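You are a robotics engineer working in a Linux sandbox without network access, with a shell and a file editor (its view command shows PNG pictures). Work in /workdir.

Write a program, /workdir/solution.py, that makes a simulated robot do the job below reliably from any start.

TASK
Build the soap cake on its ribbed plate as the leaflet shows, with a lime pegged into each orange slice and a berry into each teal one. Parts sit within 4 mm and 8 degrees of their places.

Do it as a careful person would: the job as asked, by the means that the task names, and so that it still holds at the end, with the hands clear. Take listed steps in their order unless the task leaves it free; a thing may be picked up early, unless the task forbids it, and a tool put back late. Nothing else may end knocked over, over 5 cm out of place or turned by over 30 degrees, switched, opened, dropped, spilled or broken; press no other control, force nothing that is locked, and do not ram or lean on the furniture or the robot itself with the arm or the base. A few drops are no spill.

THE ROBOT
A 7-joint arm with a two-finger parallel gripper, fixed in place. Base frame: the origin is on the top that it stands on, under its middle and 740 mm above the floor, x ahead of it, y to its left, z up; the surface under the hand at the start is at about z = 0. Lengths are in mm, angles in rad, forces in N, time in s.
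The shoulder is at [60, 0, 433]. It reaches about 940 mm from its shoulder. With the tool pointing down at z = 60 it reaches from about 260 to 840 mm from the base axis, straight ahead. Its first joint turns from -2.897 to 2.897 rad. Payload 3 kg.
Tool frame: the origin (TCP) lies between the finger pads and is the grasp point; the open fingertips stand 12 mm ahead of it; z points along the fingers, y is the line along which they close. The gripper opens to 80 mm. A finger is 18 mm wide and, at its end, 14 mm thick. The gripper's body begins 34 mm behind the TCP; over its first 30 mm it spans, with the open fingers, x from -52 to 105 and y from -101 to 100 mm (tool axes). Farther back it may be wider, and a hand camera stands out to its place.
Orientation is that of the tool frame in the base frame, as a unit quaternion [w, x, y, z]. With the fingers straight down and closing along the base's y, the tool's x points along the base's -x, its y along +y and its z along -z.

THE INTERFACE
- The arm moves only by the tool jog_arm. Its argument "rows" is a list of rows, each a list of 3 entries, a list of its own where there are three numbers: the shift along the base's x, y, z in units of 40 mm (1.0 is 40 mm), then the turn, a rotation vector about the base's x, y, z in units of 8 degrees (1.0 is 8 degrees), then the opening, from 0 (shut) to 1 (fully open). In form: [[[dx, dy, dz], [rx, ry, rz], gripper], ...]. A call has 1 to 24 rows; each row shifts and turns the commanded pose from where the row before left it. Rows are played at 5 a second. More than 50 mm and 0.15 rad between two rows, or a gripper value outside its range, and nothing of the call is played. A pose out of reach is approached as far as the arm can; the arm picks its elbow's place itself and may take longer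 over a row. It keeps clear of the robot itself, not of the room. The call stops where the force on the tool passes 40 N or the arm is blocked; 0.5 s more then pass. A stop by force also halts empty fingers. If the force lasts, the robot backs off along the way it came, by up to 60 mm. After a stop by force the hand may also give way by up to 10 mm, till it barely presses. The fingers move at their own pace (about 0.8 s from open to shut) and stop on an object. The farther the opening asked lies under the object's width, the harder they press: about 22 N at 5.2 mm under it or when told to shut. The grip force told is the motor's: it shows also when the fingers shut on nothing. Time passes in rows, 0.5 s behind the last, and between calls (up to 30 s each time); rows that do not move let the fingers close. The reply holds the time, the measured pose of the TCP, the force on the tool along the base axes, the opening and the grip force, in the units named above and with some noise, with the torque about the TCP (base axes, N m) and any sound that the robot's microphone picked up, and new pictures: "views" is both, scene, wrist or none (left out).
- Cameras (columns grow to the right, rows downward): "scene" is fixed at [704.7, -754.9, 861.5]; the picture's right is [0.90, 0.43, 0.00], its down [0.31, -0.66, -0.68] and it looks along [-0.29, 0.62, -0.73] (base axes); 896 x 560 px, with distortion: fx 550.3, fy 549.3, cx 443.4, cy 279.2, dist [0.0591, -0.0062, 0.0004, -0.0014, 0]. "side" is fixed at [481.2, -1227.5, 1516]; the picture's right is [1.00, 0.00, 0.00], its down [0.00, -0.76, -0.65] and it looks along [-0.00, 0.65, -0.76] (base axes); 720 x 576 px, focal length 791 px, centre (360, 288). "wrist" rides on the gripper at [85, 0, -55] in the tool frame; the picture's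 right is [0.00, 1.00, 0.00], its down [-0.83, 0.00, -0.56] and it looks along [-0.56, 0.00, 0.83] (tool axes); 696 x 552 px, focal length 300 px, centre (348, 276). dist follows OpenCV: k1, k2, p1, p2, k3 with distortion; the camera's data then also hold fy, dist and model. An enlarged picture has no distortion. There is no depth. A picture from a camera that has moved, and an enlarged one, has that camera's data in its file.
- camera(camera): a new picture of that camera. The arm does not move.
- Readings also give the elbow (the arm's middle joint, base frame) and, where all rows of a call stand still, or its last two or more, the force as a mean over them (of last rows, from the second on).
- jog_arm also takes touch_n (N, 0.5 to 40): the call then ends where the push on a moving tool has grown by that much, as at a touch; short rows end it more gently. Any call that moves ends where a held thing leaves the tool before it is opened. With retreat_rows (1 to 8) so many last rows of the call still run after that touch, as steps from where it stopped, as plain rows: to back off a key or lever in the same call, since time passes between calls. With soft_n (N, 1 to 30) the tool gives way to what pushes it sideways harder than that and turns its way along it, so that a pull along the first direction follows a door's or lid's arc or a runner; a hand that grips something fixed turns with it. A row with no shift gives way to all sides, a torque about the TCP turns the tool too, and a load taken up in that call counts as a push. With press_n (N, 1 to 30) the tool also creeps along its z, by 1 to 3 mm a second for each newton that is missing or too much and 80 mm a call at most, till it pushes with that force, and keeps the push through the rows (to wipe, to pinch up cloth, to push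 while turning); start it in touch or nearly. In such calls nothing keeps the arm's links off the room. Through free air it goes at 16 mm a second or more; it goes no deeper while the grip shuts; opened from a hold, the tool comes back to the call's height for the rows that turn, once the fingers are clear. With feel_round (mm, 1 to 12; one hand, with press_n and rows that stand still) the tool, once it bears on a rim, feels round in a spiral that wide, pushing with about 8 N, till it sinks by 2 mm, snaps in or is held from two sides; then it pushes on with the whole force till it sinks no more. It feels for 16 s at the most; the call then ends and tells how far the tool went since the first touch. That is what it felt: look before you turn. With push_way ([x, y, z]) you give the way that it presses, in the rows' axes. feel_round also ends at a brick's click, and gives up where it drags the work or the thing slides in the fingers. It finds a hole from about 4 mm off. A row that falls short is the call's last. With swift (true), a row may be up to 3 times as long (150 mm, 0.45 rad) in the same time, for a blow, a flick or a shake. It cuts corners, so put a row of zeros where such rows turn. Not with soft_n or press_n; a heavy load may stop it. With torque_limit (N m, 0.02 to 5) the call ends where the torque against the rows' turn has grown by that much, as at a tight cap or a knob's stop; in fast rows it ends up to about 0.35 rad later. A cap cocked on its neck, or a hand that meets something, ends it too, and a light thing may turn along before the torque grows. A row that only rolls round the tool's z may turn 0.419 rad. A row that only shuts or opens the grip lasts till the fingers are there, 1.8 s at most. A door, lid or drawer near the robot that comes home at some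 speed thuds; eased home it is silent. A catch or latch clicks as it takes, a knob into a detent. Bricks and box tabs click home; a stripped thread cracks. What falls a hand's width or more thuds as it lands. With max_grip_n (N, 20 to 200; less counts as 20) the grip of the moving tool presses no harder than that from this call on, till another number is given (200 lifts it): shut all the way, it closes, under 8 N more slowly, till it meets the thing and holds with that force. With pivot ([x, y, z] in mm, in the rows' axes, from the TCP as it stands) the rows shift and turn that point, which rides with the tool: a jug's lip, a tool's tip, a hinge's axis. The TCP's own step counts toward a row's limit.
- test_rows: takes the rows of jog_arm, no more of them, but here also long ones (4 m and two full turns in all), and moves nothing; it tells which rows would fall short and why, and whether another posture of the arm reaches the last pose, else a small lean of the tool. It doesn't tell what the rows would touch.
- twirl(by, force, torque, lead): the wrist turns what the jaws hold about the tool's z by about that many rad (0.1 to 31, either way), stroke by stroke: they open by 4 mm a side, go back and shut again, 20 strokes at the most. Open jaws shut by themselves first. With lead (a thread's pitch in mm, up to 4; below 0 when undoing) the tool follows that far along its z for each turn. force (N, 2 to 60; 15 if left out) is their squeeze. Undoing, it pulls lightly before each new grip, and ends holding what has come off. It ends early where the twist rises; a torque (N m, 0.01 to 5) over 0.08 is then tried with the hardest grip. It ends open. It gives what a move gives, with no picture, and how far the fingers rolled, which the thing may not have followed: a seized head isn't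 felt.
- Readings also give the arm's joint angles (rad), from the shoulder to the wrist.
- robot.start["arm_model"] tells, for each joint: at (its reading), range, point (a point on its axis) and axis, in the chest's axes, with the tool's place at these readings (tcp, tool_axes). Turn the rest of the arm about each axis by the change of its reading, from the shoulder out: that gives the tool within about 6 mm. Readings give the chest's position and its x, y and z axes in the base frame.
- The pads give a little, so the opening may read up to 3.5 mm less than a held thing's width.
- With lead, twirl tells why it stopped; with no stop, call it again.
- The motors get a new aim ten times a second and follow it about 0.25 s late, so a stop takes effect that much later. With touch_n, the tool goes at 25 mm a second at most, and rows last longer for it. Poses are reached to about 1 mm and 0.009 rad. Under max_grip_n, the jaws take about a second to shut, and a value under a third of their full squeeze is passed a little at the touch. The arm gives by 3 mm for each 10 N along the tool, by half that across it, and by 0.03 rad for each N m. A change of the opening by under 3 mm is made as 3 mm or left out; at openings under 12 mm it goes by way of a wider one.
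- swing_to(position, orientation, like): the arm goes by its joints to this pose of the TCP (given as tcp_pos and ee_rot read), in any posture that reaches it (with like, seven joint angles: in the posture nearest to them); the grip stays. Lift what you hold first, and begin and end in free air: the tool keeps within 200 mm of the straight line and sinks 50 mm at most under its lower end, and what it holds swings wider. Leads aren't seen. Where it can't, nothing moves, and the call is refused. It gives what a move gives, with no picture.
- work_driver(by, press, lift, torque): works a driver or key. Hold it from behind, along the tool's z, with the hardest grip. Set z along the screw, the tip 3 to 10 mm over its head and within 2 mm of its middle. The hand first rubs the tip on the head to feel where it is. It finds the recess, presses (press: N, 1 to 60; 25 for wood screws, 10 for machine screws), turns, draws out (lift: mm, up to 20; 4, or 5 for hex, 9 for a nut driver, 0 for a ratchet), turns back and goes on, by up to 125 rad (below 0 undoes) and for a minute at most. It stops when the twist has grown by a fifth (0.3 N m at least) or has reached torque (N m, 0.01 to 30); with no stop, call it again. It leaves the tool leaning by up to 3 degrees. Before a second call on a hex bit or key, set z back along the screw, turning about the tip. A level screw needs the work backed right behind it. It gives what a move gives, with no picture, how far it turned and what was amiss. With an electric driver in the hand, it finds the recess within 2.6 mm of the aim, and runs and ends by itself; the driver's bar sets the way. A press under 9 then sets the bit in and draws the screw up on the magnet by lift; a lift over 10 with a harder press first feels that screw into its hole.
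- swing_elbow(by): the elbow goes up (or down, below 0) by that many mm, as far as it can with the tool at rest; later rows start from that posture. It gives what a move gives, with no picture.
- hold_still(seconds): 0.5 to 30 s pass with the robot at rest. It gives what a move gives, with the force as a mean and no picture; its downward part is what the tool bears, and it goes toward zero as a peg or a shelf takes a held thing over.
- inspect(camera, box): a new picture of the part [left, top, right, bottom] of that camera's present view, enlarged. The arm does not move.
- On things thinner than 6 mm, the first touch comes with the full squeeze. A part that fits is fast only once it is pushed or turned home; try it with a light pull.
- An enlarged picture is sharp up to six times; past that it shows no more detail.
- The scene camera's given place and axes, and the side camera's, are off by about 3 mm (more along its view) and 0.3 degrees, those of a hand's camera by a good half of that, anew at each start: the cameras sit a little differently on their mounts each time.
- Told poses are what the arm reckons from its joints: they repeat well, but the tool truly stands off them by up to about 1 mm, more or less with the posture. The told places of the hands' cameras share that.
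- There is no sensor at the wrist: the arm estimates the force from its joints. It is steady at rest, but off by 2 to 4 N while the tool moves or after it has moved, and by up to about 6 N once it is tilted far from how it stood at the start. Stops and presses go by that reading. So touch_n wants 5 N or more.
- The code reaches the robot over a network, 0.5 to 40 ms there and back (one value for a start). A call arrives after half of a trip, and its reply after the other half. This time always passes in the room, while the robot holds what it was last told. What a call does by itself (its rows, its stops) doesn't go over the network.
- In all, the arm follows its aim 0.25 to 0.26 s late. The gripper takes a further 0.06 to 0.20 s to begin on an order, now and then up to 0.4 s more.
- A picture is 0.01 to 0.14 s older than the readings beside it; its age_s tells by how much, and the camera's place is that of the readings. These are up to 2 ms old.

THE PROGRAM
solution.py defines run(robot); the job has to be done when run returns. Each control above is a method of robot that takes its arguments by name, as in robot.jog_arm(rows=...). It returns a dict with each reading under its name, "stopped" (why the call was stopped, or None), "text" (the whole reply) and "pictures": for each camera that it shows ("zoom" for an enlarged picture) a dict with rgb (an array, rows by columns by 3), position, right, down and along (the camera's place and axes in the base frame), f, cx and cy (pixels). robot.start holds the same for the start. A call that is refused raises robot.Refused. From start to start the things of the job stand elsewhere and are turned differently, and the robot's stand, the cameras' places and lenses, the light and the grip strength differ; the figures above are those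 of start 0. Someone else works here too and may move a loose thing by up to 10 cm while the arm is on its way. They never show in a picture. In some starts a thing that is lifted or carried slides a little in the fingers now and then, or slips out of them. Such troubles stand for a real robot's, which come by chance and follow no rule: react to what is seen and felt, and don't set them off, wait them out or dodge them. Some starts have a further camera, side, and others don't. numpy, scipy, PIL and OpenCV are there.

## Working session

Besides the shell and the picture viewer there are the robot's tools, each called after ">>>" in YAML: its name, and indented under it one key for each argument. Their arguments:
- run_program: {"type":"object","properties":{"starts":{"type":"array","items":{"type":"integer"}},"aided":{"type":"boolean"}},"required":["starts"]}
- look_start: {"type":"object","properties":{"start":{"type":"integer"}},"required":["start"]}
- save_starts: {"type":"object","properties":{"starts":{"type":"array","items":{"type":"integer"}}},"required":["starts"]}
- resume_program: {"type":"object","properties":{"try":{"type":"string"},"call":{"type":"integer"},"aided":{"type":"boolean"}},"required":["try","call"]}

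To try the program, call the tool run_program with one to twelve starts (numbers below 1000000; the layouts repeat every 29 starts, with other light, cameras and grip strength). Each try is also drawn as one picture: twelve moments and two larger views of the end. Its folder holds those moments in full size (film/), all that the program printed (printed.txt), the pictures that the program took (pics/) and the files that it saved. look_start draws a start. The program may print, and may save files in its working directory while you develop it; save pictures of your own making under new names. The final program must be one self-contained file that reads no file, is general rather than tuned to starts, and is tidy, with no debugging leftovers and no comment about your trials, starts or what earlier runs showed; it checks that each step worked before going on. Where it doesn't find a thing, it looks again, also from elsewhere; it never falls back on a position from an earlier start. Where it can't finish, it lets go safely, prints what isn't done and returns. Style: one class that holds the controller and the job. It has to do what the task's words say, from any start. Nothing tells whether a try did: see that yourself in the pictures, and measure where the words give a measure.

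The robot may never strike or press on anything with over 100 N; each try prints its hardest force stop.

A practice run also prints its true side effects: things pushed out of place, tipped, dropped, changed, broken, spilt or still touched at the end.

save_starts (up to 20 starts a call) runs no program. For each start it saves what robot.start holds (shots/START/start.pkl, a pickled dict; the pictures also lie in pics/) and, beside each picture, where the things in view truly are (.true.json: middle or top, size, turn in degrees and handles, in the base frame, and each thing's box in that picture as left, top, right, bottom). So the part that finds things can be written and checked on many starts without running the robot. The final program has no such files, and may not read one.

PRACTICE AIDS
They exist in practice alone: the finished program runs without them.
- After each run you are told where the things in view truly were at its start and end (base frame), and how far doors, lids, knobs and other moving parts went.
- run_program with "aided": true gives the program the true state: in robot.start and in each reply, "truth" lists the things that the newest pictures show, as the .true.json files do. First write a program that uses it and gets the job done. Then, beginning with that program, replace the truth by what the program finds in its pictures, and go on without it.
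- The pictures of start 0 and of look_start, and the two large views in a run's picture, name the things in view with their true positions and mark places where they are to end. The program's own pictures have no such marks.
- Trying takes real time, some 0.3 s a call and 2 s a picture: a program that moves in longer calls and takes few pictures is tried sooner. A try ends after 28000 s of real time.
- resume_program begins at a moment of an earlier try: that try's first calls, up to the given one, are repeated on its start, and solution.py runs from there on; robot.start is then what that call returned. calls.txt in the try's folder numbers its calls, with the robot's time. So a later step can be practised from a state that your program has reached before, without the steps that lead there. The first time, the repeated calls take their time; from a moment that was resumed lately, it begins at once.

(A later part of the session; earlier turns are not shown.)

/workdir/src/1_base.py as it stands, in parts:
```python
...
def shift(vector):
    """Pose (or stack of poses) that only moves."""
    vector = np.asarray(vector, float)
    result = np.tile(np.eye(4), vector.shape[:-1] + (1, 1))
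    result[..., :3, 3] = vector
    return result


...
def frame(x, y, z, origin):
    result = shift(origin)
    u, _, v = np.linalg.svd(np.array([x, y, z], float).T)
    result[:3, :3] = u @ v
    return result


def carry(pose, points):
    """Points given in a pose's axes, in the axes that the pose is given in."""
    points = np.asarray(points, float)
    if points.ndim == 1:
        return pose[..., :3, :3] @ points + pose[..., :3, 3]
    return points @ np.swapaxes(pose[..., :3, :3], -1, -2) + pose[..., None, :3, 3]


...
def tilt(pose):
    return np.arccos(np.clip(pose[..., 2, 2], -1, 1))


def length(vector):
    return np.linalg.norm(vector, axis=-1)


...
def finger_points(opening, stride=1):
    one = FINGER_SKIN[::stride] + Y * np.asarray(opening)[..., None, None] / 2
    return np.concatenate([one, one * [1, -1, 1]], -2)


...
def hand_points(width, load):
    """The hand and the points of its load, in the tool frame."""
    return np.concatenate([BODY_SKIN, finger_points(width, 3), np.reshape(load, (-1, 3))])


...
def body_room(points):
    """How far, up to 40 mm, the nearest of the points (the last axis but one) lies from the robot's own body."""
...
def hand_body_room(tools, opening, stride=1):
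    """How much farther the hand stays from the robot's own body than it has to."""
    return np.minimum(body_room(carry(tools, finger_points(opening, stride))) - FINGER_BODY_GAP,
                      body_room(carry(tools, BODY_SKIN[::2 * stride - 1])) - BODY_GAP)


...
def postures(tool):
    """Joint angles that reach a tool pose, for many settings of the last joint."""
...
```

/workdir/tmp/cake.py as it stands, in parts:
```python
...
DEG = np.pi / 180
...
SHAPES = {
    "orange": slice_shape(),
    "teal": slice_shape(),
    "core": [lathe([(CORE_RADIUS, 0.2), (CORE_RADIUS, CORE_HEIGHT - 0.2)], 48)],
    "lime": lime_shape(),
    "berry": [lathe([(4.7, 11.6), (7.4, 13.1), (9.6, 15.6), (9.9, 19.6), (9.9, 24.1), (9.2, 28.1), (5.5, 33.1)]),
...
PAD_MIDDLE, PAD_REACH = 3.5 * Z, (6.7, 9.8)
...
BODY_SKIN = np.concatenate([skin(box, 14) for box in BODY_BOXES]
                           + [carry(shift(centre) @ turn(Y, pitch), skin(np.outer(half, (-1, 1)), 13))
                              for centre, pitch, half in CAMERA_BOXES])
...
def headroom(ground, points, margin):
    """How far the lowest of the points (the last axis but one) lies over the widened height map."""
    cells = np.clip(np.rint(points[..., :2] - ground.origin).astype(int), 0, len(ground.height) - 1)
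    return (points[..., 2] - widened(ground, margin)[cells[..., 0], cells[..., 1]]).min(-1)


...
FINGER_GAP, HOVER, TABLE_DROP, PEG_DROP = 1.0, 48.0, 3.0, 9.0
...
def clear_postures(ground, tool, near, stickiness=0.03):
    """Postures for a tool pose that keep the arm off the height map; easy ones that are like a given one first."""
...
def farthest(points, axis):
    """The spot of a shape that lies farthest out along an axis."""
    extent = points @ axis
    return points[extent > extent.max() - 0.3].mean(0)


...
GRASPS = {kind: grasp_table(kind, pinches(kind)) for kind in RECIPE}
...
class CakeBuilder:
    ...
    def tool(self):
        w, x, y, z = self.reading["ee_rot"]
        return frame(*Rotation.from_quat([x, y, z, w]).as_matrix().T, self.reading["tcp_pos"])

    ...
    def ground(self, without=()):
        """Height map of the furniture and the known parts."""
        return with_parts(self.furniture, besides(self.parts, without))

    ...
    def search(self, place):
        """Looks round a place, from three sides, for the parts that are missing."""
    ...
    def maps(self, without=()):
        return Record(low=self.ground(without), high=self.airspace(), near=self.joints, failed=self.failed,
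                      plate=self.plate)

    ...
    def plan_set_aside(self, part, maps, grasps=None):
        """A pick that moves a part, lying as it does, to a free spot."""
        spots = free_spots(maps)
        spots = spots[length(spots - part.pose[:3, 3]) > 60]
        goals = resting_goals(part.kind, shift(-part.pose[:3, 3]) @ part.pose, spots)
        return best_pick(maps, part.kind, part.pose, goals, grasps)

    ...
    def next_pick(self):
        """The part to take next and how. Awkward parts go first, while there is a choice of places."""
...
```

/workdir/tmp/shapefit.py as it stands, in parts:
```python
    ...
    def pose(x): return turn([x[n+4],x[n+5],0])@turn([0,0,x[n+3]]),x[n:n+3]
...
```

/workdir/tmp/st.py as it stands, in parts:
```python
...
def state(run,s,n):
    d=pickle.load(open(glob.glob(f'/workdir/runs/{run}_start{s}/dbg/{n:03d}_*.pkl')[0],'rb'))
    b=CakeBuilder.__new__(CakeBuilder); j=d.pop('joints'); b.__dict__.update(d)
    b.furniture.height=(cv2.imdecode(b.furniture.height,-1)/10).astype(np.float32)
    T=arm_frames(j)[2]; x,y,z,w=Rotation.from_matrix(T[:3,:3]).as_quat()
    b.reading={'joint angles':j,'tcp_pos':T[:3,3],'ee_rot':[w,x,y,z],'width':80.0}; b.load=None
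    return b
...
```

View /workdir/tmp/m1.png

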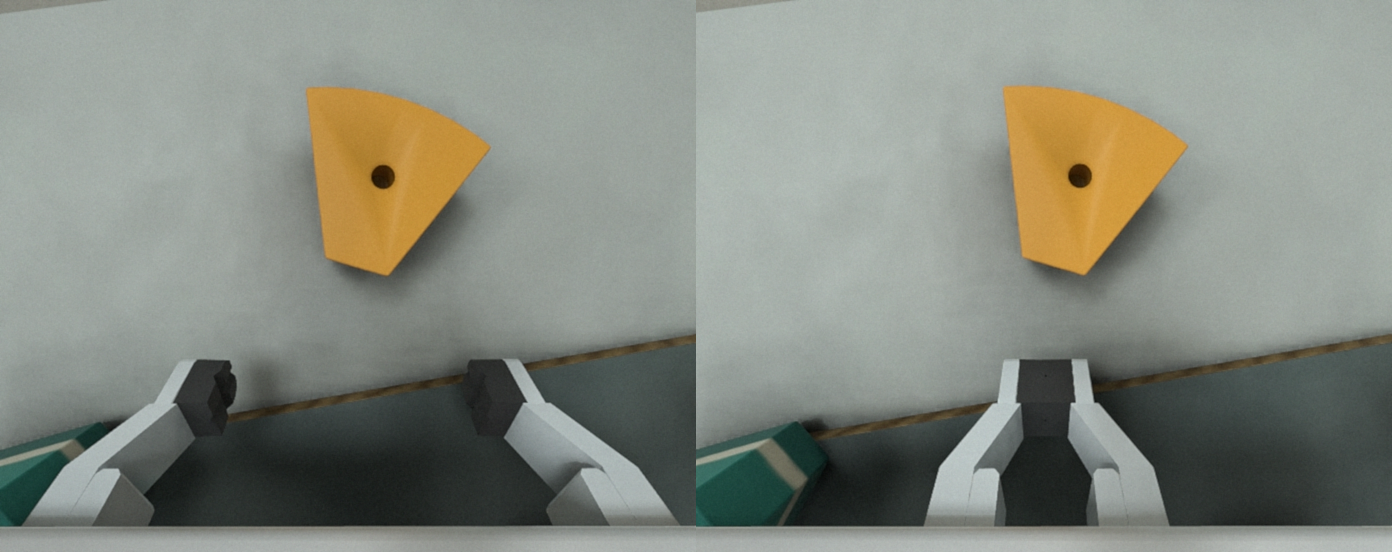

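```bash
cd /workdir; for L in 2 16 24; do echo "=== layout $L"; for d in runs/0[2-4]*_start*; do s=${d##*start}; if [ $((s % 29)) = $L ] && [ -f $d/log.txt ]; then python - "$d" <<'EOF'
import sys,re
L=open(sys.argv[1]+'/log.txt').read().split('\n')
first=True
for i,l in enumerate(L):
    m=re.search(r'PICK (lime) \[\s*([-\d.]+)\s+([-\d.]+)',l)
    if m and float(m[2])<185 and -150<float(m[3])<230:
        if first: print('--',sys.argv[1]); first=False
        print(re.sub(r'\s+',' ',l).split('->')[0][:170])
        for k in L[i+1:i+12]:
            if 'PICK' in k: break
            if 'closed' in k or 'Setback' in k or 'stopped' in k or 'descend to' in k or 'reach_for' in k: print('      ',re.sub(r'\s+',' ',k)[:110])
            if 'closed' in k: break
EOF
fi; done; done | head -150
```

```text
=== layout 2
-- runs/022_start2
 1394 PICK lime [160.7 -79. 25.6] t0 h-30 cost 5.0 ROUGH w35/61 [170. -77. 41.] lean 47 cam 47 sl 0 way [60. 13.] 
        1419 closed 3.0 24.7
-- runs/029_start147
 883 PICK lime [160.3 -78.2 25.5] t0 h-29 cost 13.0 w45/71 [167. -81. 31.] lean 43 cam 43 sl -0 way [ 80. -35.] 
        894 fit reach_for lime #141 d [ 0.3 -0.3 0. ] r [ 0. -0. 0.] sup 1.05
        905 closed 0.0 13.9
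-- runs/041_start147
 238 PICK lime [160.2 -78.3 25.5] t0 h-29 cost 5.6 w46/56 [170. -84. 27.] lean 40 cam 40 sl 0 way [ 76. -43.] 
        247 fit reach_for lime #28 d [ 0.5 -0.2 0. ] r [-0. -0.1 0. ] sup 1.05
        258 closed 0.0 15.8
-- runs/041_start176
 260 PICK lime [160.9 -78.6 24.8] t0 h-29 cost 5.6 w46/56 [170. -84. 26.] lean 40 cam 40 sl 0 way [ 77. -43.] 
        269 fit reach_for lime #28 d [0.5 0.2 0. ] r [-0. -0.1 0. ] sup 1.07
        281 closed 45.8 24.0
-- runs/041_start2
 305 PICK lime [160.7 -79.2 25.7] t0 h-29 cost 6.1 w46/54 [170. -85. 27.] lean 40 cam 40 sl -0 way [ 76. -43.] 
        315 fit reach_for lime #31 d [0.3 0.2 0. ] r [-0. -0. -0.1] sup 1.07
        326 closed 46.0 25.3
-- runs/044_start205
 1070 PICK lime [161.2 -78.9 25.3] t0 h-30 cost 9.1 w46/56 [171. -84. 26.] lean 40 cam 40 sl 0 way [ 76. -43.] 
        1087 fit reach_for lime #126 d [-0. 0.4 0. ] r [-0. -0.1 -0. ] sup 1.06
        1100 closed 45.9 22.8
-- runs/047_start234
 880 PICK lime [160.6 -78.6 25.2] t0 h151 cost 9.1 w46/56 [170. -84. 26.] lean 40 cam 40 sl 0 way [ 76. -43.] 
        890 fit reach_for lime #123 d [0.3 0. 0. ] r [-0.1 -0.1 0. ] sup 1.06
        903 closed 0.0 13.8
=== layout 16
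=== layout 24
-- runs/035_start111
 140 PICK lime [166.8 -6.2 25.3] t0 h-165 cost 17.9 w43/69 [171. -7. 41.] lean 53 cam 53 sl 0 way [ 70. -19.] 
        158 fit reach_for lime #20 d [-0.2 0. 0. ] r [0. 0. 0.] sup 1.03
        158 ### Setback: the arm cannot go straight down here.
 158 PICK lime [166.6 -6.2 25.3] t0 h-165 cost 21.7 w43/69 [173. -8. 43.] lean 53 cam 53 sl -0 way [ 74. -20.] 
        163 fit reach_for lime #22 d [-0. 0.2 0. ] r [ 0. 0. -0.] sup 1.02
        163 ### Setback: the arm cannot go straight down here.
 163 PICK lime [166.6 -6. 25.3] t0 h-165 cost 24.4 w43/51 [178. -9. 39.] lean 50 cam 50 sl 0 way [ 49. -13.] 
        168 fit reach_for lime #24 d [ 0.3 -0.4 0. ] r [0. 0. 0.1] sup 1.01
        168 ### Setback: the arm cannot go straight down here.
 168 PICK lime [166.8 -6.4 25.4] t0 h-165 cost 18.6 w43/69 [175. -8. 44.] lean 35 cam -35 sl -0 way [ 69. -18.] 
        179 fit reach_for lime #26 d [ 0.7 -0.1 0.1] r [-0. 0. -0.3] sup 1.03
        190 closed 0.0 28.8
-- runs/035_start198
 102 PICK lime [166.4 -6.1 25.8] t0 h15 cost 17.8 w43/69 [171. -7. 42.] lean 52 cam 52 sl 0 way [ 74. -19.] 
        116 fit reach_for lime #20 d [ 0.7 -0. 0. ] r [0. 0.1 0. ] sup 1.02
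        116 ### Setback: the arm cannot go straight down here.
 116 PICK lime [167.1 -6.1 25.9] t0 h15 cost 18.6 w43/69 [175. -8. 44.] lean 35 cam -35 sl 0 way [ 67. -17.] 
        127 fit reach_for lime #22 d [-0.2 -0. 0.1] r [ 0. 0. -0.4] sup 1.01
        137 closed 0.0 17.0
-- runs/035_start24
 105 PICK lime [166.4 -6.3 25.7] t0 h-165 cost 18.1 w43/69 [173. -8. 43.] lean 53 cam 53 sl 0 way [ 74. -20.] 
        126 fit reach_for lime #20 d [ 0.1 0.4 -0. ] r [ 0. 0. -0.] sup 1.01
        126 ### Setback: the arm cannot go straight down here.
 126 PICK lime [166.5 -5.8 25.7] t0 h-165 cost 20.4 w43/51 [177. -9. 42.] lean 35 cam -35 sl 0 way [ 97. -26.] 
        136 fit reach_for lime #22 d [ 0.6 -0.4 0.1] r [0. 0.1 0. ] sup 1.00
        147 closed 9.8 20.7
-- runs/035_start53
 106 PICK lime [166.8 -6.5 25.2] t0 h15 cost 18.3 w43/69 [173. -8. 42.] lean 53 cam 53 sl 0 way [ 69. -19.] 
        124 fit reach_for lime #20 d [0.5 0.9 0. ] r [0. 0. 0.1] sup 1.01
        124 ### Setback: the arm cannot go straight down here.
 124 PICK lime [167.2 -5.6 25.2] t0 h15 cost 21.6 w43/53 [176. -8. 39.] lean 50 cam 50 sl -0 way [ 44. -12.] 
        129 fit reach_for lime #22 d [-0.2 -0.1 0. ] r [0. 0. 0.1] sup 1.00
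        129 ### Setback: the arm cannot go straight down here.
 129 PICK lime [167. -5.7 25.2] t0 h15 cost 23.9 w43/57 [172. -7. 44.] lean 55 cam 55 sl -0 way [ 67. -18.] 
        134 fit reach_for lime #24 d [ 0.2 -0.1 0. ] r [ 0. 0. -0.1] sup 1.02
        134 ### Setback: the arm cannot go straight down here.
        153 ### Setback: no grasp.
 153 PICK lime [167.2 -6.6 25.8] t0 h15 cost 18.0 w43/69 [172. -8. 42.] lean 52 cam 52 sl 0 way [ 69. -19.] 
        163 fit reach_for lime #28 d [0.2 0.8 0. ] r [-0. 0. 0.1] sup 1.01
        163 ### Setback: the arm cannot go straight down here.
 163 PICK lime [167.5 -5.8 25.8] t0 h15 cost 18.6 w43/69 [175. -8. 44.] lean 35 cam -35 sl 0 way [ 65. -17.] 
        174 fit reach_for lime #30 d [ 0.3 -1. 0. ] r [-0. 0. -0.1] sup 1.02
        185 closed 0.0 3.8
-- runs/035_start82
 126 PICK lime [166.3 -6.6 26.6] t0 h16 cost 17.8 w43/69 [171. -8. 43.] lean 52 cam 52 sl 0 way [ 73. -19.] 
        140 fit reach_for lime #20 d [0.5 0.1 0. ] r [ 0. 0.1 -0. ] sup 1.02
        140 ### Setback: the arm cannot go straight down here.
 140 PICK lime [166.8 -6.5 26.6] t0 h16 cost 18.6 w43/69 [175. -9. 45.] lean 35 cam -35 sl 0 way [ 68. -18.] 
        151 fit reach_for lime #22 d [ 0.7 -0. -0. ] r [-0. 0. -0.] sup 0.99
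        161 closed 0.0 18.5
-- runs/036_start111
 127 PICK lime [166.4 -6. 24.8] t0 h-165 cost 19.1 w39/65 [172. -8. 41.] lean 52 cam 52 sl 0 way [ 74. -22.] 
        143 fit reach_for lime #20 d [-0.2 0. 0. ] r [0. 0. 0.] sup 1.01
        143 ### Setback: the arm cannot go straight down here.
 143 PICK lime [166.3 -6. 24.8] t0 h-165 cost 22.5 w41/67 [172. -7. 41.] lean 53 cam 53 sl 0 way [100. -19.] 
        149 fit reach_for lime #22 d [ 0.3 0.2 -0. ] r [-0. 0. -0.] sup 1.04
        149 ### Setback: the arm cannot go straight down here.
 149 PICK lime [166.6 -5.8 24.8] t0 h-165 cost 23.3 w41/49 [174. -7. 42.] lean 35 cam -35 sl 0 way [100. -19.] 
        161 fit reach_for lime #24 d [ 0.4 -0.4 0.2] r [ 0. 0. -0.3] sup 1.00
        185 closed 0.0 6.1
-- runs/036_start198
 98 PICK lime [167. -5.8 26. ] t0 h15 cost 18.7 w41/51 [176. -7. 38.] lean 50 cam 50 sl 0 way [19. -4.] 
        116 fit reach_for lime #20 d [-0.3 -0.3 -0. ] r [ 0. -0. -0.1] sup 1.00
        116 ### Setback: the arm cannot go straight down here.
 116 PICK lime [166.6 -6.1 26. ] t0 h15 cost 21.7 w40/54 [171. -7. 41.] lean 52 cam 52 sl 0 way [ 92. -23.] 
        123 fit reach_for lime #22 d [ 0.1 -0. -0.1] r [-0. 0.1 0.1] sup 1.02
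        123 ### Setback: the arm cannot go straight down here.
 123 PICK lime [166.7 -6.1 26. ] t0 h15 cost 22.3 w41/67 [175. -8. 43.] lean 35 cam -35 sl 0 way [ 92. -17.] 
        135 fit reach_for lime #24 d [ 1.4 -0.3 0. ] r [-0. 0. 0.1] sup 0.97
        160 closed 0.0 16.8
-- runs/036_start24
 110 PICK lime [166.4 -6.1 25.5] t0 h15 cost 19.1 w39/65 [172. -8. 42.] lean 53 cam 53 sl 0 way [ 73. -22.] 
        131 fit reach_for lime #20 d [ 0.2 0.1 -0. ] r [-0. 0. 0.1] sup 1.01
        131 ### Setback: the arm cannot go straight down here.
 131 PICK lime [166.6 -6. 25.5] t0 h15 cost 21.9 w41/49 [176. -8. 37.] lean 50 cam 50 sl -0 way [ 50. -10.] 
        137 fit reach_for lime #22 d [-0.1 0. 0. ] r [0. 0. 0.1] sup 1.01
        137 ### Setback: the arm cannot go straight down here.
 137 PICK lime [166.5 -6. 25.5] t0 h15 cost 22.9 w41/51 [174. -7. 43.] lean 35 cam -35 sl 0 way [ 99. -19.] 
        150 fit reach_for lime #24 d [ 0.5 -0.3 0.1] r [ 0. 0. -0.2] sup 1.00
        174 closed 0.0 11.7
-- runs/036_start53
 105 PICK lime [166.6 -6.3 25.3] t0 h15 cost 19.3 w39/65 [172. -8. 42.] lean 53 cam 53 sl 0 way [ 74. -23.] 
        123 fit reach_for lime #20 d [0.5 0.3 0. ] r [0. 0. 0.1] sup 1.01
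        123 ### Setback: the arm cannot go straight down here.
 123 PICK lime [167.1 -6. 25.3] t0 h15 cost 20.6 w41/51 [172. -7. 42.] lean 35 cam -35 sl 0 way [ 89. -17.] 
        135 fit reach_for lime #22 d [ 0.2 -0.4 0.1] r [ 0. 0. -0.2] sup 0.99
        159 closed 0.0 25.7
-- runs/036_start82
 130 PICK lime [166.4 -6.5 26.1] t0 h15 cost 19.0 w41/67 [171. -7. 41.] lean 53 cam 53 sl 0 way [ 99. -18.] 
        150 fit reach_for lime #20 d [-0.1 0.1 -0. ] r [-0. 0.1 -0. ] sup 1.04
        150 ### Setback: the arm cannot go straight down here.
 150 PICK lime [166.3 -6.4 26.1] t0 h15 cost 21.6 w41/51 [175. -8. 38.] lean 50 cam 50 sl -0 way [49. -9.] 
        156 fit reach_for lime #22 d [ 0. -0.1 0. ] r [0. 0.1 0.3] sup 1.02
        156 ### Setback: the arm cannot go straight down here.
 156 PICK lime [166.3 -6.5 26.1] t0 h16 cost 22.1 w40/66 [174. -8. 43.] lean 35 cam -35 sl 0 way [ 74. -18.] 
        168 fit reach_for lime #24 d [0.7 0.1 0. ] r [-0. 0. -0.3] sup 0.98
        192 closed 0.0 17.8
-- runs/040_start111
 139 PICK lime [166.8 -6.3 25.2] t0 h15 cost 60.4 w44/52 [171. -6. 46.] lean 58 cam 58 sl 0 way [47. 0.] 
        162 fit reach_for lime #20 d [-0.1 0.5 0. ] r [0. 0. 0.1] sup 1.05
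 193 PICK lime [167.1 -11.6 25.4] t0 h24 cost 60.0 w44/52 [175. -10. 42.] lean 35 cam -35 sl 0 way [100. 16.] 
        203 fit reach_for lime #23 d [ 0.7 0.4 -0. ] r [-0. -0. 0.] sup 1.00
        248 ### Setback: no grasp.
        265 ### Setback: no grasp.
        282 ### Setback: no grasp.
-- runs/040_start24
 109 PICK lime [166.1 -5.8 25.6] t0 h15 cost 59.4 w44/54 [174. -6. 42.] lean 35 cam -35 sl -0 way [101. 0.] 
        130 fit reach_for lime #20 d [1.6 0. 0.1] r [-0. 0. 0.1] sup 0.99
 158 PICK lime [167. -12.3 25.8] t0 h19 cost 59.0 w44/52 [171. -12. 46.] lean 57 cam 57 sl 0 way [100. 7.] 
        173 fit reach_for lime #23 d [-0.2 0.2 -0. ] r [-0. 0. 0.1] sup 1.05
 209 PICK lime [167. -16.2 25.7] t0 h28 cost 59.5 w44/54 [175. -14. 42.] lean 35 cam -35 sl -0 way [74. 17.] 
        219 fit reach_for lime #26 d [ 1.1 0.6 -0. ] r [-0. -0. 0.2] sup 1.01
 250 PICK lime [168.1 -21.2 25.6] t0 h33 cost 19.9 w28/36 [175. -24. 43.] lean 55 cam 55 sl 0 way [ 94. -38.] 
        260 fit reach_for lime #29 d [ 0. -0.3 0. ] r [0. 0. 0.1] sup 1.01
        271 closed 11.0 21.0
-- runs/040_start53
 109 PICK lime [166.7 -5.9 25.1] t0 h-165 cost 60.6 w44/52 [171. -6. 46.] lean 57 cam 57 sl 0 way [47. 0.] 
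        134 fit reach_for lime #20 d [ 0.4 -0.1 0.1] r [-0. 0. 0.1] sup 1.04
 168 PICK lime [166.6 -10.7 25.6] t0 h-158 cost 59.3 w44/54 [175. -10. 42.] lean 35 cam -35 sl -0 way [100. 13.] Exception ignored on flushing sys.stdout:
BrokenPipeError: [Errno 32] Broken pipe
Exception ignored on flushing sys.stdout:
BrokenPipeError: [Errno 32] Broken pipe
Exception ignored on flushing sys.stdout:
BrokenPipeError: [Errno 32] Broken pipe
Exception ignored on flushing sys.stdout:
BrokenPipeError: [Errno 32] Broken pipe
Exception ignored on flushing sys.stdout:
BrokenPipeError: [Errno 32] Broken pipe
```

```bash
cd /workdir/tmp; sed -n 1,60p st.py; cat dev_run.py
```

```text
"""load a saved state into an offline CakeBuilder"""
import sys,pickle,glob,numpy as np,cv2
sys.path.insert(0,'/workdir/tmp')
import cake
from cake import *
np.set_printoptions(precision=2,suppress=True,linewidth=200)
def state(run,s,n):
    d=pickle.load(open(glob.glob(f'/workdir/runs/{run}_start{s}/dbg/{n:03d}_*.pkl')[0],'rb'))
    b=CakeBuilder.__new__(CakeBuilder); j=d.pop('joints'); b.__dict__.update(d)
    b.furniture.height=(cv2.imdecode(b.furniture.height,-1)/10).astype(np.float32)
    T=arm_frames(j)[2]; x,y,z,w=Rotation.from_matrix(T[:3,:3]).as_quat()
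    b.reading={'joint angles':j,'tcp_pos':T[:3,3],'ee_rot':[w,x,y,z],'width':80.0}; b.load=None
    return b
def item(run,s,n):
    d=pickle.load(open(glob.glob(f'/workdir/runs/{run}_start{s}/dbg/{n:03d}_*.pkl')[0],'rb'))
    for v in d['views']: v.image=cv2.imdecode(v.image,1)
    return Record(**d)
def draw(v,kind,poses,cols=((255,0,255),(0,255,0),(0,200,255)),w=520):
    im=v.image.copy()
    for p in outline(v,kind)[0].astype(int): im[p[1],p[0]]=(255,255,255)
    for T,c in zip(poses,cols):
        for piece in SHAPES[kind]:
            px=project(v,carry(T,piece))[0]; cv2.polylines(im,[(cv2.convexHull(px.astype(np.float32))*16).astype(np.int32)],True,c,1,cv2.LINE_AA,4)
    return cv2.resize(im,(w,int(w*im.shape[0]/im.shape[1])),interpolation=cv2.INTER_AREA)
def sheet(ims,cols,name='/workdir/tmp/m0.png'):
    h=max(i.shape[0] for i in ims); w=max(i.shape[1] for i in ims); rows=(len(ims)+cols-1)//cols; S=np.zeros((rows*h,cols*w,3),np.uint8)
    for k,i in enumerate(ims): S[k//cols*h:k//cols*h+i.shape[0],k%cols*w:k%cols*w+i.shape[1]]=i
    cv2.imwrite(name,S[...,::-1])
def show(items,cols=3,w=460):
    ims=[]
    for run,s,n in items:
        d=item(run,s,n)
        for v in d.views:
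            if hasattr(d,'kind'): im=draw(v,d.kind,[d.before,d.after],w=w)
            else:
                im=v.image.copy(); cv2.polylines(im,[project(v,d.place+ring(3.7,0,24))[0].astype(np.int32)],True,(255,0,255)); im=cv2.resize(im,(w,int(w*im.shape[0]/im.shape[1])))
            cv2.putText(im,f'{s}#{n}',(5,18),0,0.6,(255,255,0),2); ims.append(im)
    sheet(ims,cols)
if __name__=='__main__':
    run=sys.argv[1]; show([(run,*map(int,a.split('#'))) for a in sys.argv[2:]])
"""dev wrapper: runs cake.CakeBuilder with a log (log.txt), overlays (dbg/) and state pickles"""
import sys,os,time,pickle,traceback,builtins,importlib.util
import numpy as np
def make(robot,opts):
    src=open('/workdir/tmp/cake.py').read(); open('cake_used.py','w').write(src)
    import types; cake=types.ModuleType('cake'); exec(compile(src,'cake_used.py','exec'),cake.__dict__); sys.modules['cake']=cake
    g=cake.__dict__; cv2=cake.cv2; R=cake.Record
    np.set_printoptions(precision=1,suppress=True,linewidth=250)
    os.makedirs('dbg',exist_ok=True); LOG=open('log.txt','w'); SW=open('swings.txt','w'); N=[0]; SET=[]; B=[]
    def log(*a):
        print(f"{B[0].reading['t']:6.0f}",*a,file=LOG,flush=True)
    def pr(*a):
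        log('###',*a); SET.append(' '.join(map(str,a)))
    g['print']=pr
    def slim(v): return R(**{**vars(v),'masks':{},'outlines':{},'image':cv2.imencode('.jpg',v.image,[1,97,cv2.IMWRITE_JPEG_SAMPLING_FACTOR,cv2.IMWRITE_JPEG_SAMPLING_FACTOR_444])[1]})
    def save(tag,**d):
        N[0]+=1; pickle.dump(d,open(f'dbg/{N[0]:03d}_{tag}.pkl','wb')); return f'#{N[0]}'
    def desc(T): return f"{T[:3,3].round()} lean {180-np.degrees(cake.tilt(T)):.0f} cam {np.degrees(np.arcsin(np.clip(T[2,0],-1,1))):.0f} sl {np.degrees(np.arcsin(T[2,1])):.0f}"
    def pdesc(k,T): return f"{k} {cake.middle(k,T)} t{np.degrees(cake.tilt(T)):.0f} h{np.degrees(np.arctan2(T[1,0],T[0,0])):.0f}"
    of,oh,orec=cake.fit,cake.locate_hole,cake.recognise; inner=[0]
    def fit(views,kind,pose,info,slack=6.0):
        r=of(views,kind,pose,info,slack)
        if not inner[0]:
            who=sys._getframe(1).f_code.co_name; who=sys._getframe(2).f_code.co_name if who in('fit_closely','<genexpr>','<listcomp>') else who
            A=views[0].tool[:3,:3] if who=='check_load' else np.eye(3)
            log('  fit',who,kind,save(who,views=[slim(v) for v in views],kind=kind,before=pose,after=r[0],info=info,slack=slack),'d',A.T@(cake.middle(kind,r[0])-cake.middle(kind,pose)),'r',A.T@np.degrees(cake.turn_between(pose,r[0])),f'sup {r[1]:.2f}')
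        return r
    def rec(views,kind,place):
        inner[0]+=1
        try: r=orec(views,kind,place)
        finally: inner[0]-=1
        log('  rec',pdesc(kind,r[0]),f'sup {r[1]:.2f} n{len(views)}',save('rec',views=[slim(v) for v in views],kind=kind,place=place,before=r[0],after=r[0])); return r
    def hole(views,place,doubt):
        r=oh(views,place,doubt); log('  hole',sys._getframe(1).f_code.co_name,save('hole',views=[slim(v) for v in views],place=place,found=r),None if r is None else r-place); return r
    ohand=cake.fit_in_hand
    def hand(view,kind,pose):
        inner[0]+=1
        try: r=ohand(view,kind,pose); sup=of([view],kind,r,np.eye(6)*1e6,1.0)[1]
        finally: inner[0]-=1
        A=view.tool[:3,:3]
        log('  fit check_load',kind,save('hand',views=[slim(view)],kind=kind,before=pose,after=r),'d',A.T@(cake.middle(kind,r)-cake.middle(kind,pose)),'r',A.T@np.degrees(cake.turn_between(pose,r)),f'sup {sup:.2f}'); return r
    g['fit'],g['locate_hole'],g['recognise'],g['fit_in_hand']=fit,hole,rec,hand
    class Dev(cake.CakeBuilder):
        def state(s): return dict(plate=s.plate,mat=s.mat,leaflet=s.leaflet,furniture=R(origin=s.furniture.origin,height=cv2.imencode('.png',np.round(s.furniture.height*10).astype(np.uint16))[1],grown={}),parts=s.parts,slots=s.slots,gains=s.gains,correction=s.correction,mount=s.mount,failed=s.failed,joints=s.joints)
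        def survey(s):
            super().survey(); log('survey',len(s.parts),'plate',s.plate[:2,3],'corr',s.correction[:3,3],'gains',s.gains)
        def next_pick(s):
            tag=save('state',**s.state()); t=time.time(); part,p=super().next_pick()
            log('PICK',pdesc(part.kind,part.pose),f"cost {p.cost:.1f} w{p.width:.0f}/{p.opening:.0f}",desc(p.tool),f'way {p.way[-1,:2].round()}' if p.way[:,:2].any() else '','->',p.delivery.goal[:3,3].round(),f't{np.degrees(cake.tilt(p.delivery.goal)):.0f} l{180-np.degrees(cake.tilt(p.delivery.tool)):.0f} {time.time()-t:.0f}s',tag,'call',CALLS[0]); return part,p
        def set_grip(s,o):
            super().set_grip(o)
            if o==0: log('  closed',s.reading['width'],s.reading['gripper_force'])
        def descend(s,tool,st,*a):
            r=super().descend(tool,st,*a); log('  descend',desc(tool) if sys._getframe(1).f_code.co_name!='reach_for' else '',f'to {st[-1][0]:.1f} short {r:.1f} err',(s.tool[:2,3]-tool[:2,3]),f"{np.degrees(cake.length(cake.turn_between(tool,s.tool))):.1f}deg F",np.array(s.reading['force']),'STOP' if s.reading['stopped'] else ''); return r
        def search(s,place):
            log('SEARCH',place.round(),{k:s.missing(k) for k in cake.RECIPE if s.missing(k)}); super().search(place)
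        def inspect(s):
            log('INSPECT'); return super().inspect()
        def step(s):
            if sum('no grasp' in x for x in SET[-3:])==3 or opts.get('until') and opts['until'](s) or time.time()-T0>opts.get('limit',3600) and not s.load:
                if s.slots: log('CUT',save('state',**s.state()),len(s.empty_slots()))
                SET.append('CUT'); return True
            return super().step()
    CALLS=[0]; T0=time.time()
    class Rob:
        def __getattr__(s,n):
            a=getattr(robot,n)
            if n in('start','Refused'): return a
            def f(**k):
                CALLS[0]+=1
                try: r=a(**k)
                except robot.Refused as e: log('  REFUSED',n,str(e)[:60],B[0].joints.round(2).tolist(),np.round(k.get('like',0),2).tolist()); raise
                if n=='swing_to': print(np.round(B[0].joints,3).tolist(),np.round(k['like'],3).tolist(),np.round(r['joint angles'],3).tolist(),file=SW,flush=True)
                if r.get('stopped') and not(n=='jog_arm' and k.get('touch_n') and 'as much as was asked' in r['stopped']): log('  stopped',n,r['stopped'][:200],r.get('force'))
                if n=='test_rows' and 'would fall short' in r['text']: log('  test_rows',r['text'][:300])
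                return r
            return f
    b=Dev(Rob()); B.append(b); return b,cake,log,SET
def run(robot,**opts):
    t0=time.time(); b,cake,log,SET=make(robot,opts)
    try:
        if opts.get('prepare'): opts['prepare'](b,cake,log)
        b.build()
    except Exception:
        log(traceback.format_exc()); print(traceback.format_exc()[-400:])
    import resource; print(f"{resource.getrusage(0).ru_maxrss//1024}MB {time.time()-t0:.0f}s",len(SET)-1,'setbacks;','CUT' if 'CUT' in SET else SET[-1][:150] if SET else '')
```

```bash
cd /workdir/tmp; cat > q1.py <<'EOF'
from st import *
b=state('047',234,122)
part,p=b.next_pick()
print(part.pose, p.cost, p.opening, p.width)
body=SHAPES['lime'][0]
tips=carry(p.hold,np.array([farthest(body,-Y),farthest(body,Y)]))
print('tips in tool',tips)
print('tool',p.tool)
print('finger room',body_room(carry(p.tool,finger_points(p.opening))),'closed',body_room(carry(p.tool,finger_points(46))),'body',body_room(carry(p.tool,BODY_SKIN)))
m=b.maps([part])
print('floor',headroom(m.low,carry(p.tool,finger_points(p.opening)),1),headroom(m.low,carry(p.tool,BODY_SKIN),6))
pts=carry(p.tool,BODY_SKIN); r=[body_room(x[None]) for x in pts]; i=np.argmin(r); print(BODY_SKIN[i],pts[i])
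# what would be possible for better-centred holds
for lean in (40,45,50,55,60,65,70,75):
  for sign in (1,-1):
    out=[]
    for sx,sz in ((6.4,9.4),(5,8),(3,8),(0,8),(0,6),(0,3.5),(-3,8),(-5,8)):
        n=part.pose[:3,0]*np.sign(part.pose[0,0])
        z=-Z*np.cos(lean*DEG)-n*np.sin(lean*DEG); y=part.pose[:3,1]*sign
        T=frame(np.cross(y,z),y,z,carry(part.pose,Z*12.6)); s=np.sign(T[2,0])
        T=T@shift(-np.array([sx*s,0,sz]))
        P=clear_postures(m.low,T,m.near)
        out.append(f"({sx},{sz}) b{hand_body_room(T,54):.1f} f{headroom(m.low,carry(T,finger_points(54)),1):.1f} p{len(postures(T))}/{len(P)}")
    print(lean,'cam',int(s),' | '.join(out))
EOF
python q1.py
```

```text
[[ -0.87  -0.49  -0.   160.64]
 [  0.49  -0.87   0.   -78.61]
 [ -0.    -0.     1.     9.  ]
 [  0.     0.     0.     1.  ]] 9.103337472372377 55.816216250672106 45.816216250672106
tips in tool [[  6.4   22.91   9.4 ]
 [  6.4  -22.91   9.4 ]]
tool [[ -0.67   0.49  -0.56 170.16]
 [  0.38   0.87   0.32 -83.99]
 [  0.64   0.    -0.77  26.19]
 [  0.     0.     0.     1.  ]]
finger room 12.743760370574122 closed 12.714166204558808 body 5.215746005158742
floor 2.2145038563925787 2.2393105660944386
[ 19.  -47.6 -34. ] [ 153.09 -129.02   64.45]
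40 cam -1 (6.4,9.4) b0.4 f0.7 p81/29 | (5,8) b-1.3 f0.5 p81/29 | (3,8) b-2.7 f1.8 p81/29 | (0,8) b-4.4 f3.8 p81/29 | (0,6) b-4.4 f2.2 p80/29 | (0,3.5) b-4.4 f0.3 p80/29 | (-3,8) b-6.8 f5.7 p81/29 | (-5,8) b-8.8 f7.0 p81/29
40 cam 1 (6.4,9.4) b1.2 f0.7 p111/29 | (5,8) b-0.4 f0.5 p113/29 | (3,8) b-2.2 f1.8 p114/29 | (0,8) b-4.4 f3.8 p114/29 | (0,6) b-4.8 f2.2 p112/29 | (0,3.5) b-6.7 f0.3 p111/29 | (-3,8) b-6.8 f5.7 p114/29 | (-5,8) b-8.8 f7.0 p114/29
45 cam -1 (6.4,9.4) b5.0 f-0.1 p78/29 | (5,8) b3.3 f-0.1 p78/29 | (3,8) b1.4 f1.3 p78/29 | (0,8) b-1.0 f3.4 p78/29 | (0,6) b-1.7 f2.0 p77/29 | (0,3.5) b-1.8 f0.2 p77/29 | (-3,8) b-3.0 f5.5 p79/29 | (-5,8) b-4.9 f6.9 p79/29
45 cam 1 (6.4,9.4) b5.0 f-0.1 p110/29 | (5,8) b3.3 f-0.1 p110/29 | (3,8) b1.4 f1.3 p111/29 | (0,8) b-1.0 f3.4 p112/29 | (0,6) b-1.7 f2.0 p110/29 | (0,3.5) b-0.9 f0.2 p110/29 | (-3,8) b-3.0 f5.5 p113/29 | (-5,8) b-4.9 f6.9 p113/29
50 cam -1 (6.4,9.4) b8.9 f-1.6 p79/29 | (5,8) b7.1 f-0.7 p79/29 | (3,8) b5.3 f0.8 p79/29 | (0,8) b2.7 f3.1 p80/29 | (0,6) b1.8 f1.8 p79/29 | (0,3.5) b1.5 f0.2 p79/29 | (-3,8) b0.2 f5.4 p80/29 | (-5,8) b-1.8 f7.0 p80/29
50 cam 1 (6.4,9.4) b8.9 f-1.6 p106/29 | (5,8) b7.1 f-0.7 p105/29 | (3,8) b5.3 f0.8 p105/29 | (0,8) b2.7 f3.1 p107/29 | (0,6) b1.8 f1.8 p106/29 | (0,3.5) b1.5 f0.2 p106/29 | (-3,8) b0.2 f5.4 p108/29 | (-5,8) b-1.8 f7.0 p108/29
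55 cam -1 (6.4,9.4) b12.8 f-4.0 p76/29 | (5,8) b10.9 f-1.6 p77/29 | (3,8) b9.1 f0.5 p78/29 | (0,8) b6.5 f2.9 p78/29 | (0,6) b5.6 f1.8 p78/29 | (0,3.5) b4.8 f0.4 p78/29 | (-3,8) b3.6 f5.4 p80/29 | (-5,8) b1.6 f7.0 p80/29
55 cam 1 (6.4,9.4) b12.8 f-4.0 p104/29 | (5,8) b10.9 f-1.6 p105/29 | (3,8) b9.1 f0.5 p105/29 | (0,8) b6.5 f2.9 p106/29 | (0,6) b5.6 f1.8 p105/29 | (0,3.5) b4.8 f0.4 p104/29 | (-3,8) b3.6 f5.4 p106/29 | (-5,8) b1.6 f7.0 p107/29
60 cam -1 (6.4,9.4) b15.9 f-4.7 p74/29 | (5,8) b14.4 f-4.2 p75/29 | (3,8) b12.4 f-0.4 p75/29 | (0,8) b9.4 f2.2 p76/29 | (0,6) b9.4 f1.2 p76/29 | (0,3.5) b8.4 f0.6 p76/29 | (-3,8) b6.4 f4.8 p76/29 | (-5,8) b4.4 f7.1 p78/29
60 cam 1 (6.4,9.4) b15.9 f-4.7 p101/29 | (5,8) b14.4 f-4.2 p102/29 | (3,8) b12.4 f-0.4 p102/29 | (0,8) b9.4 f2.2 p103/29 | (0,6) b9.4 f1.2 p103/29 | (0,3.5) b8.4 f0.6 p103/29 | (-3,8) b6.4 f4.8 p104/29 | (-5,8) b4.4 f7.1 p104/29
65 cam -1 (6.4,9.4) b18.6 f-7.5 p71/29 | (5,8) b17.2 f-6.8 p71/29 | (3,8) b15.2 f-3.2 p71/29 | (0,8) b12.2 f-0.5 p72/29 | (0,6) b12.2 f-1.3 p71/29 | (0,3.5) b12.0 f-0.6 p71/29 | (-3,8) b9.2 f2.2 p73/29 | (-5,8) b7.2 f4.0 p75/29
65 cam 1 (6.4,9.4) b18.6 f-7.5 p97/29 | (5,8) b17.2 f-6.8 p98/29 | (3,8) b15.2 f-3.2 p98/29 | (0,8) b12.2 f-0.5 p98/29 | (0,6) b12.2 f-1.3 p98/29 | (0,3.5) b12.0 f-0.6 p98/29 | (-3,8) b9.2 f2.2 p101/29 | (-5,8) b7.2 f4.0 p102/29
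70 cam -1 (6.4,9.4) b21.1 f-10.2 p71/0 | (5,8) b19.8 f-9.3 p71/0 | (3,8) b17.8 f-6.0 p71/0 | (0,8) b14.8 f-3.2 p71/0 | (0,6) b14.7 f-3.9 p71/0 | (0,3.5) b14.8 f-3.3 p71/0 | (-3,8) b11.8 f-0.4 p72/0 | (-5,8) b9.8 f1.5 p72/0
70 cam 1 (6.4,9.4) b21.1 f-10.2 p97/0 | (5,8) b19.8 f-9.3 p97/0 | (3,8) b17.8 f-6.0 p97/0 | (0,8) b14.8 f-3.2 p97/0 | (0,6) b14.7 f-3.9 p97/0 | (0,3.5) b14.8 f-3.3 p98/0 | (-3,8) b11.8 f-0.4 p99/0 | (-5,8) b9.8 f1.5 p99/0
75 cam -1 (6.4,9.4) b23.4 f-12.8 p71/0 | (5,8) b22.0 f-10.8 p71/0 | (3,8) b20.0 f-8.8 p71/0 | (0,8) b17.0 f-5.9 p71/0 | (0,6) b17.0 f-6.5 p71/0 | (0,3.5) b17.0 f-6.0 p71/0 | (-3,8) b14.0 f-3.0 p71/0 | (-5,8) b12.0 f-1.1 p72/0
75 cam 1 (6.4,9.4) b23.4 f-12.8 p96/0 | (5,8) b22.0 f-10.8 p96/0 | (3,8) b20.0 f-8.8 p97/0 | (0,8) b17.0 f-5.9 p97/0 | (0,6) b17.0 f-6.5 p97/0 | (0,3.5) b17.0 f-6.0 p97/0 | (-3,8) b14.0 f-3.0 p97/0 | (-5,8) b12.0 f-1.1 p98/0
```

```bash
cd /workdir; cd tmp; cat > q2.py <<'EOF'
from st import *
b=state('047',234,122)
part,p=b.next_pick()
g=b.ground()
o=g.origin
def crop(g,x0,x1,y0,y1): return g.height[int(x0-o[0]):int(x1-o[0]),int(y0-o[1]):int(y1-o[1])]
x0,x1,y0,y1=80,380,-260,40
im=cv2.resize(np.clip(crop(g,x0,x1,y0,y1)*5+40,0,255).astype(np.uint8),None,fx=2.5,fy=2.5,interpolation=cv2.INTER_NEAREST); im=cv2.cvtColor(im,cv2.COLOR_GRAY2BGR)
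px=lambda q:(int((q[1]-y0)*2.5),int((q[0]-x0)*2.5))
for q in carry(p.tool,hand_points(p.opening,[])):
    if q[2]<45: cv2.circle(im,px(q),2,(0,0,255) if q[2]<32 else (0,160,255),-1)
cv2.rectangle(im,px((-197,-128)),px((148,215)),(255,0,0))
cv2.imwrite('m0.png',im)
EOF
python q2.py
```

```text
(no output)
```

View /workdir/tmp/m0.png

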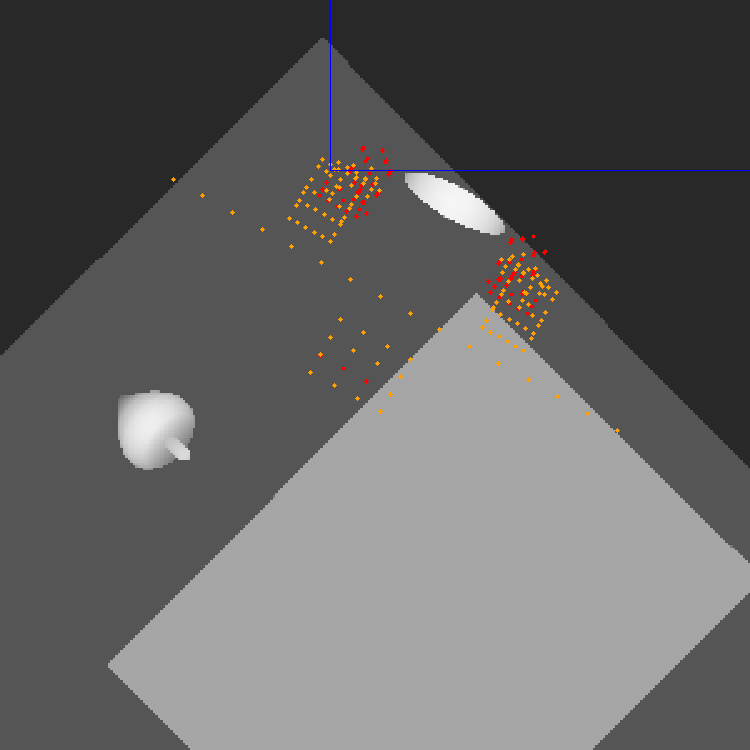

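```bash
cd /workdir; cp -r src src_047; grep -n "def headroom" -A22 src/2_vision.py; grep -n "def paint" -A22 src/2_vision.py; cd tmp; cat > q3.py <<'EOF'
from st import *
import re
def hand_room(ground, tools, opening, margin, stride=1):
    fingers, body = carry(tools, finger_points(opening, stride)), carry(tools, BODY_SKIN[::2 * stride - 1])
    room = np.minimum(headroom(ground, fingers, margin), headroom(ground, body, min(margin + 5,M*margin)) - margin / 5)
    room -= FINGER_GAP
    return np.minimum(room, hand_body_room(tools, opening, stride))
cake.hand_room=hand_room
H,W,C=GRASPS['lime']
body=SHAPES['lime'][0]
tipsl=np.array([farthest(body,-Y),farthest(body,Y)])
d=length(carry(H,tipsl.mean(0))-PAD_MIDDLE)
GRASPS['lime']=(H,W,C+np.where(W>40,np.minimum((d/7.5)**12,8),0))
def states():
    for run,s in (('041',147),('041',176),('041',2),('044',205),('047',234)):
        for l in open(f'/workdir/runs/{run}_start{s}/log.txt'):
            m=re.search(r'PICK lime \[\s*16[01].*#(\d+)',l)
            if m: yield run,s,int(m[1]); break
for run,s,n in states():
  for M in (3,2,1):
    b=state(run,s,n)
    part=[p for p in b.parts if p.kind=='lime' and p.pose[0,3]<170][0]
    p=b.plan_set_aside(part,b.maps([part]))
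    print(run,s,M,f'{p.cost:.1f}',p.opening.round(),'lean',(180-np.degrees(tilt(p.tool))).round(),'sl',p.tool[2,1].round(2),carry(p.hold,tipsl)[:,::2].ravel())
EOF
python q3.py
```

```text
440:def headroom(ground, points, margin):
441-    """How far the lowest of the points (the last axis but one) lies over the widened height map."""
442-    cells = np.clip(np.rint(points[..., :2] - ground.origin).astype(int), 0, len(ground.height) - 1)
443-    return (points[..., 2] - widened(ground, margin)[cells[..., 0], cells[..., 1]]).min(-1)
444-
445-
416:def paint(ground, corners):
417-    """Raises a height map to the top of a convex piece."""
418-    low = np.maximum(np.floor(corners.min(0)[:2] - ground.origin).astype(int), 0)
419-    high = np.minimum(np.ceil(corners.max(0)[:2] - ground.origin).astype(int) + 1, ground.height.shape)
420-    if (high <= low).any():
421-        return
422-    x, y = np.ogrid[low[0]:high[0], low[1]:high[1]]
423-    x, y = x + ground.origin[0], y + ground.origin[1]
424-    top, bottom = np.full(high - low, corners[:, 2].max()), np.full(high - low, -1e3)
425-    for a, b, c, d in np.unique(ConvexHull(corners).equations.round(4), axis=0):
426-        level = -(a * x + b * y + d) / (c if abs(c) > 1e-3 else 1e-3)
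427-        top, bottom = (top, np.maximum(bottom, level)) if c < -1e-3 else (np.minimum(top, level), bottom)
428-    window = ground.height[low[0]:high[0], low[1]:high[1]]
429-    window[:] = np.where(top >= bottom - 0.5, np.maximum(window, top), window)
430-
431-
432-def widened(ground, margin):
433-    """The height map with everything on it grown sideways by a margin."""
434-    if margin not in ground.grown:
435-        disc = cv2.getStructuringElement(cv2.MORPH_ELLIPSE, (2 * margin + 1,) * 2)
436-        ground.grown[margin] = cv2.dilate(ground.height, disc)
437-    return ground.grown[margin]
438-
041 147 3 11.6 56.0 lean 40.0 sl 0.0 [6.4 9.4 6.4 9.4]
041 147 2 11.6 56.0 lean 40.0 sl 0.0 [6.4 9.4 6.4 9.4]
041 147 1 11.6 56.0 lean 40.0 sl 0.0 [6.4 9.4 6.4 9.4]
041 176 3 11.6 56.0 lean 40.0 sl 0.0 [6.4 9.4 6.4 9.4]
041 176 2 11.6 56.0 lean 40.0 sl 0.0 [6.4 9.4 6.4 9.4]
041 176 1 11.6 56.0 lean 40.0 sl 0.0 [6.4 9.4 6.4 9.4]
041 2 3 12.1 54.0 lean 40.0 sl -0.0 [6.4 9.4 6.4 9.4]
041 2 2 12.1 54.0 lean 40.0 sl -0.0 [6.4 9.4 6.4 9.4]
041 2 1 12.1 54.0 lean 40.0 sl -0.0 [6.4 9.4 6.4 9.4]
044 205 3 5.3 56.0 lean 40.0 sl 0.0 [6.41 8.8  3.96 6.75]
044 205 2 5.3 56.0 lean 40.0 sl 0.0 [6.41 8.8  3.96 6.75]
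044 205 1 5.3 56.0 lean 40.0 sl 0.0 [6.41 8.8  3.96 6.75]
047 234 3 11.6 56.0 lean 40.0 sl 0.0 [6.4 9.4 6.4 9.4]
047 234 2 11.6 56.0 lean 40.0 sl 0.0 [6.4 9.4 6.4 9.4]
047 234 1 11.6 56.0 lean 40.0 sl 0.0 [6.4 9.4 6.4 9.4]
```

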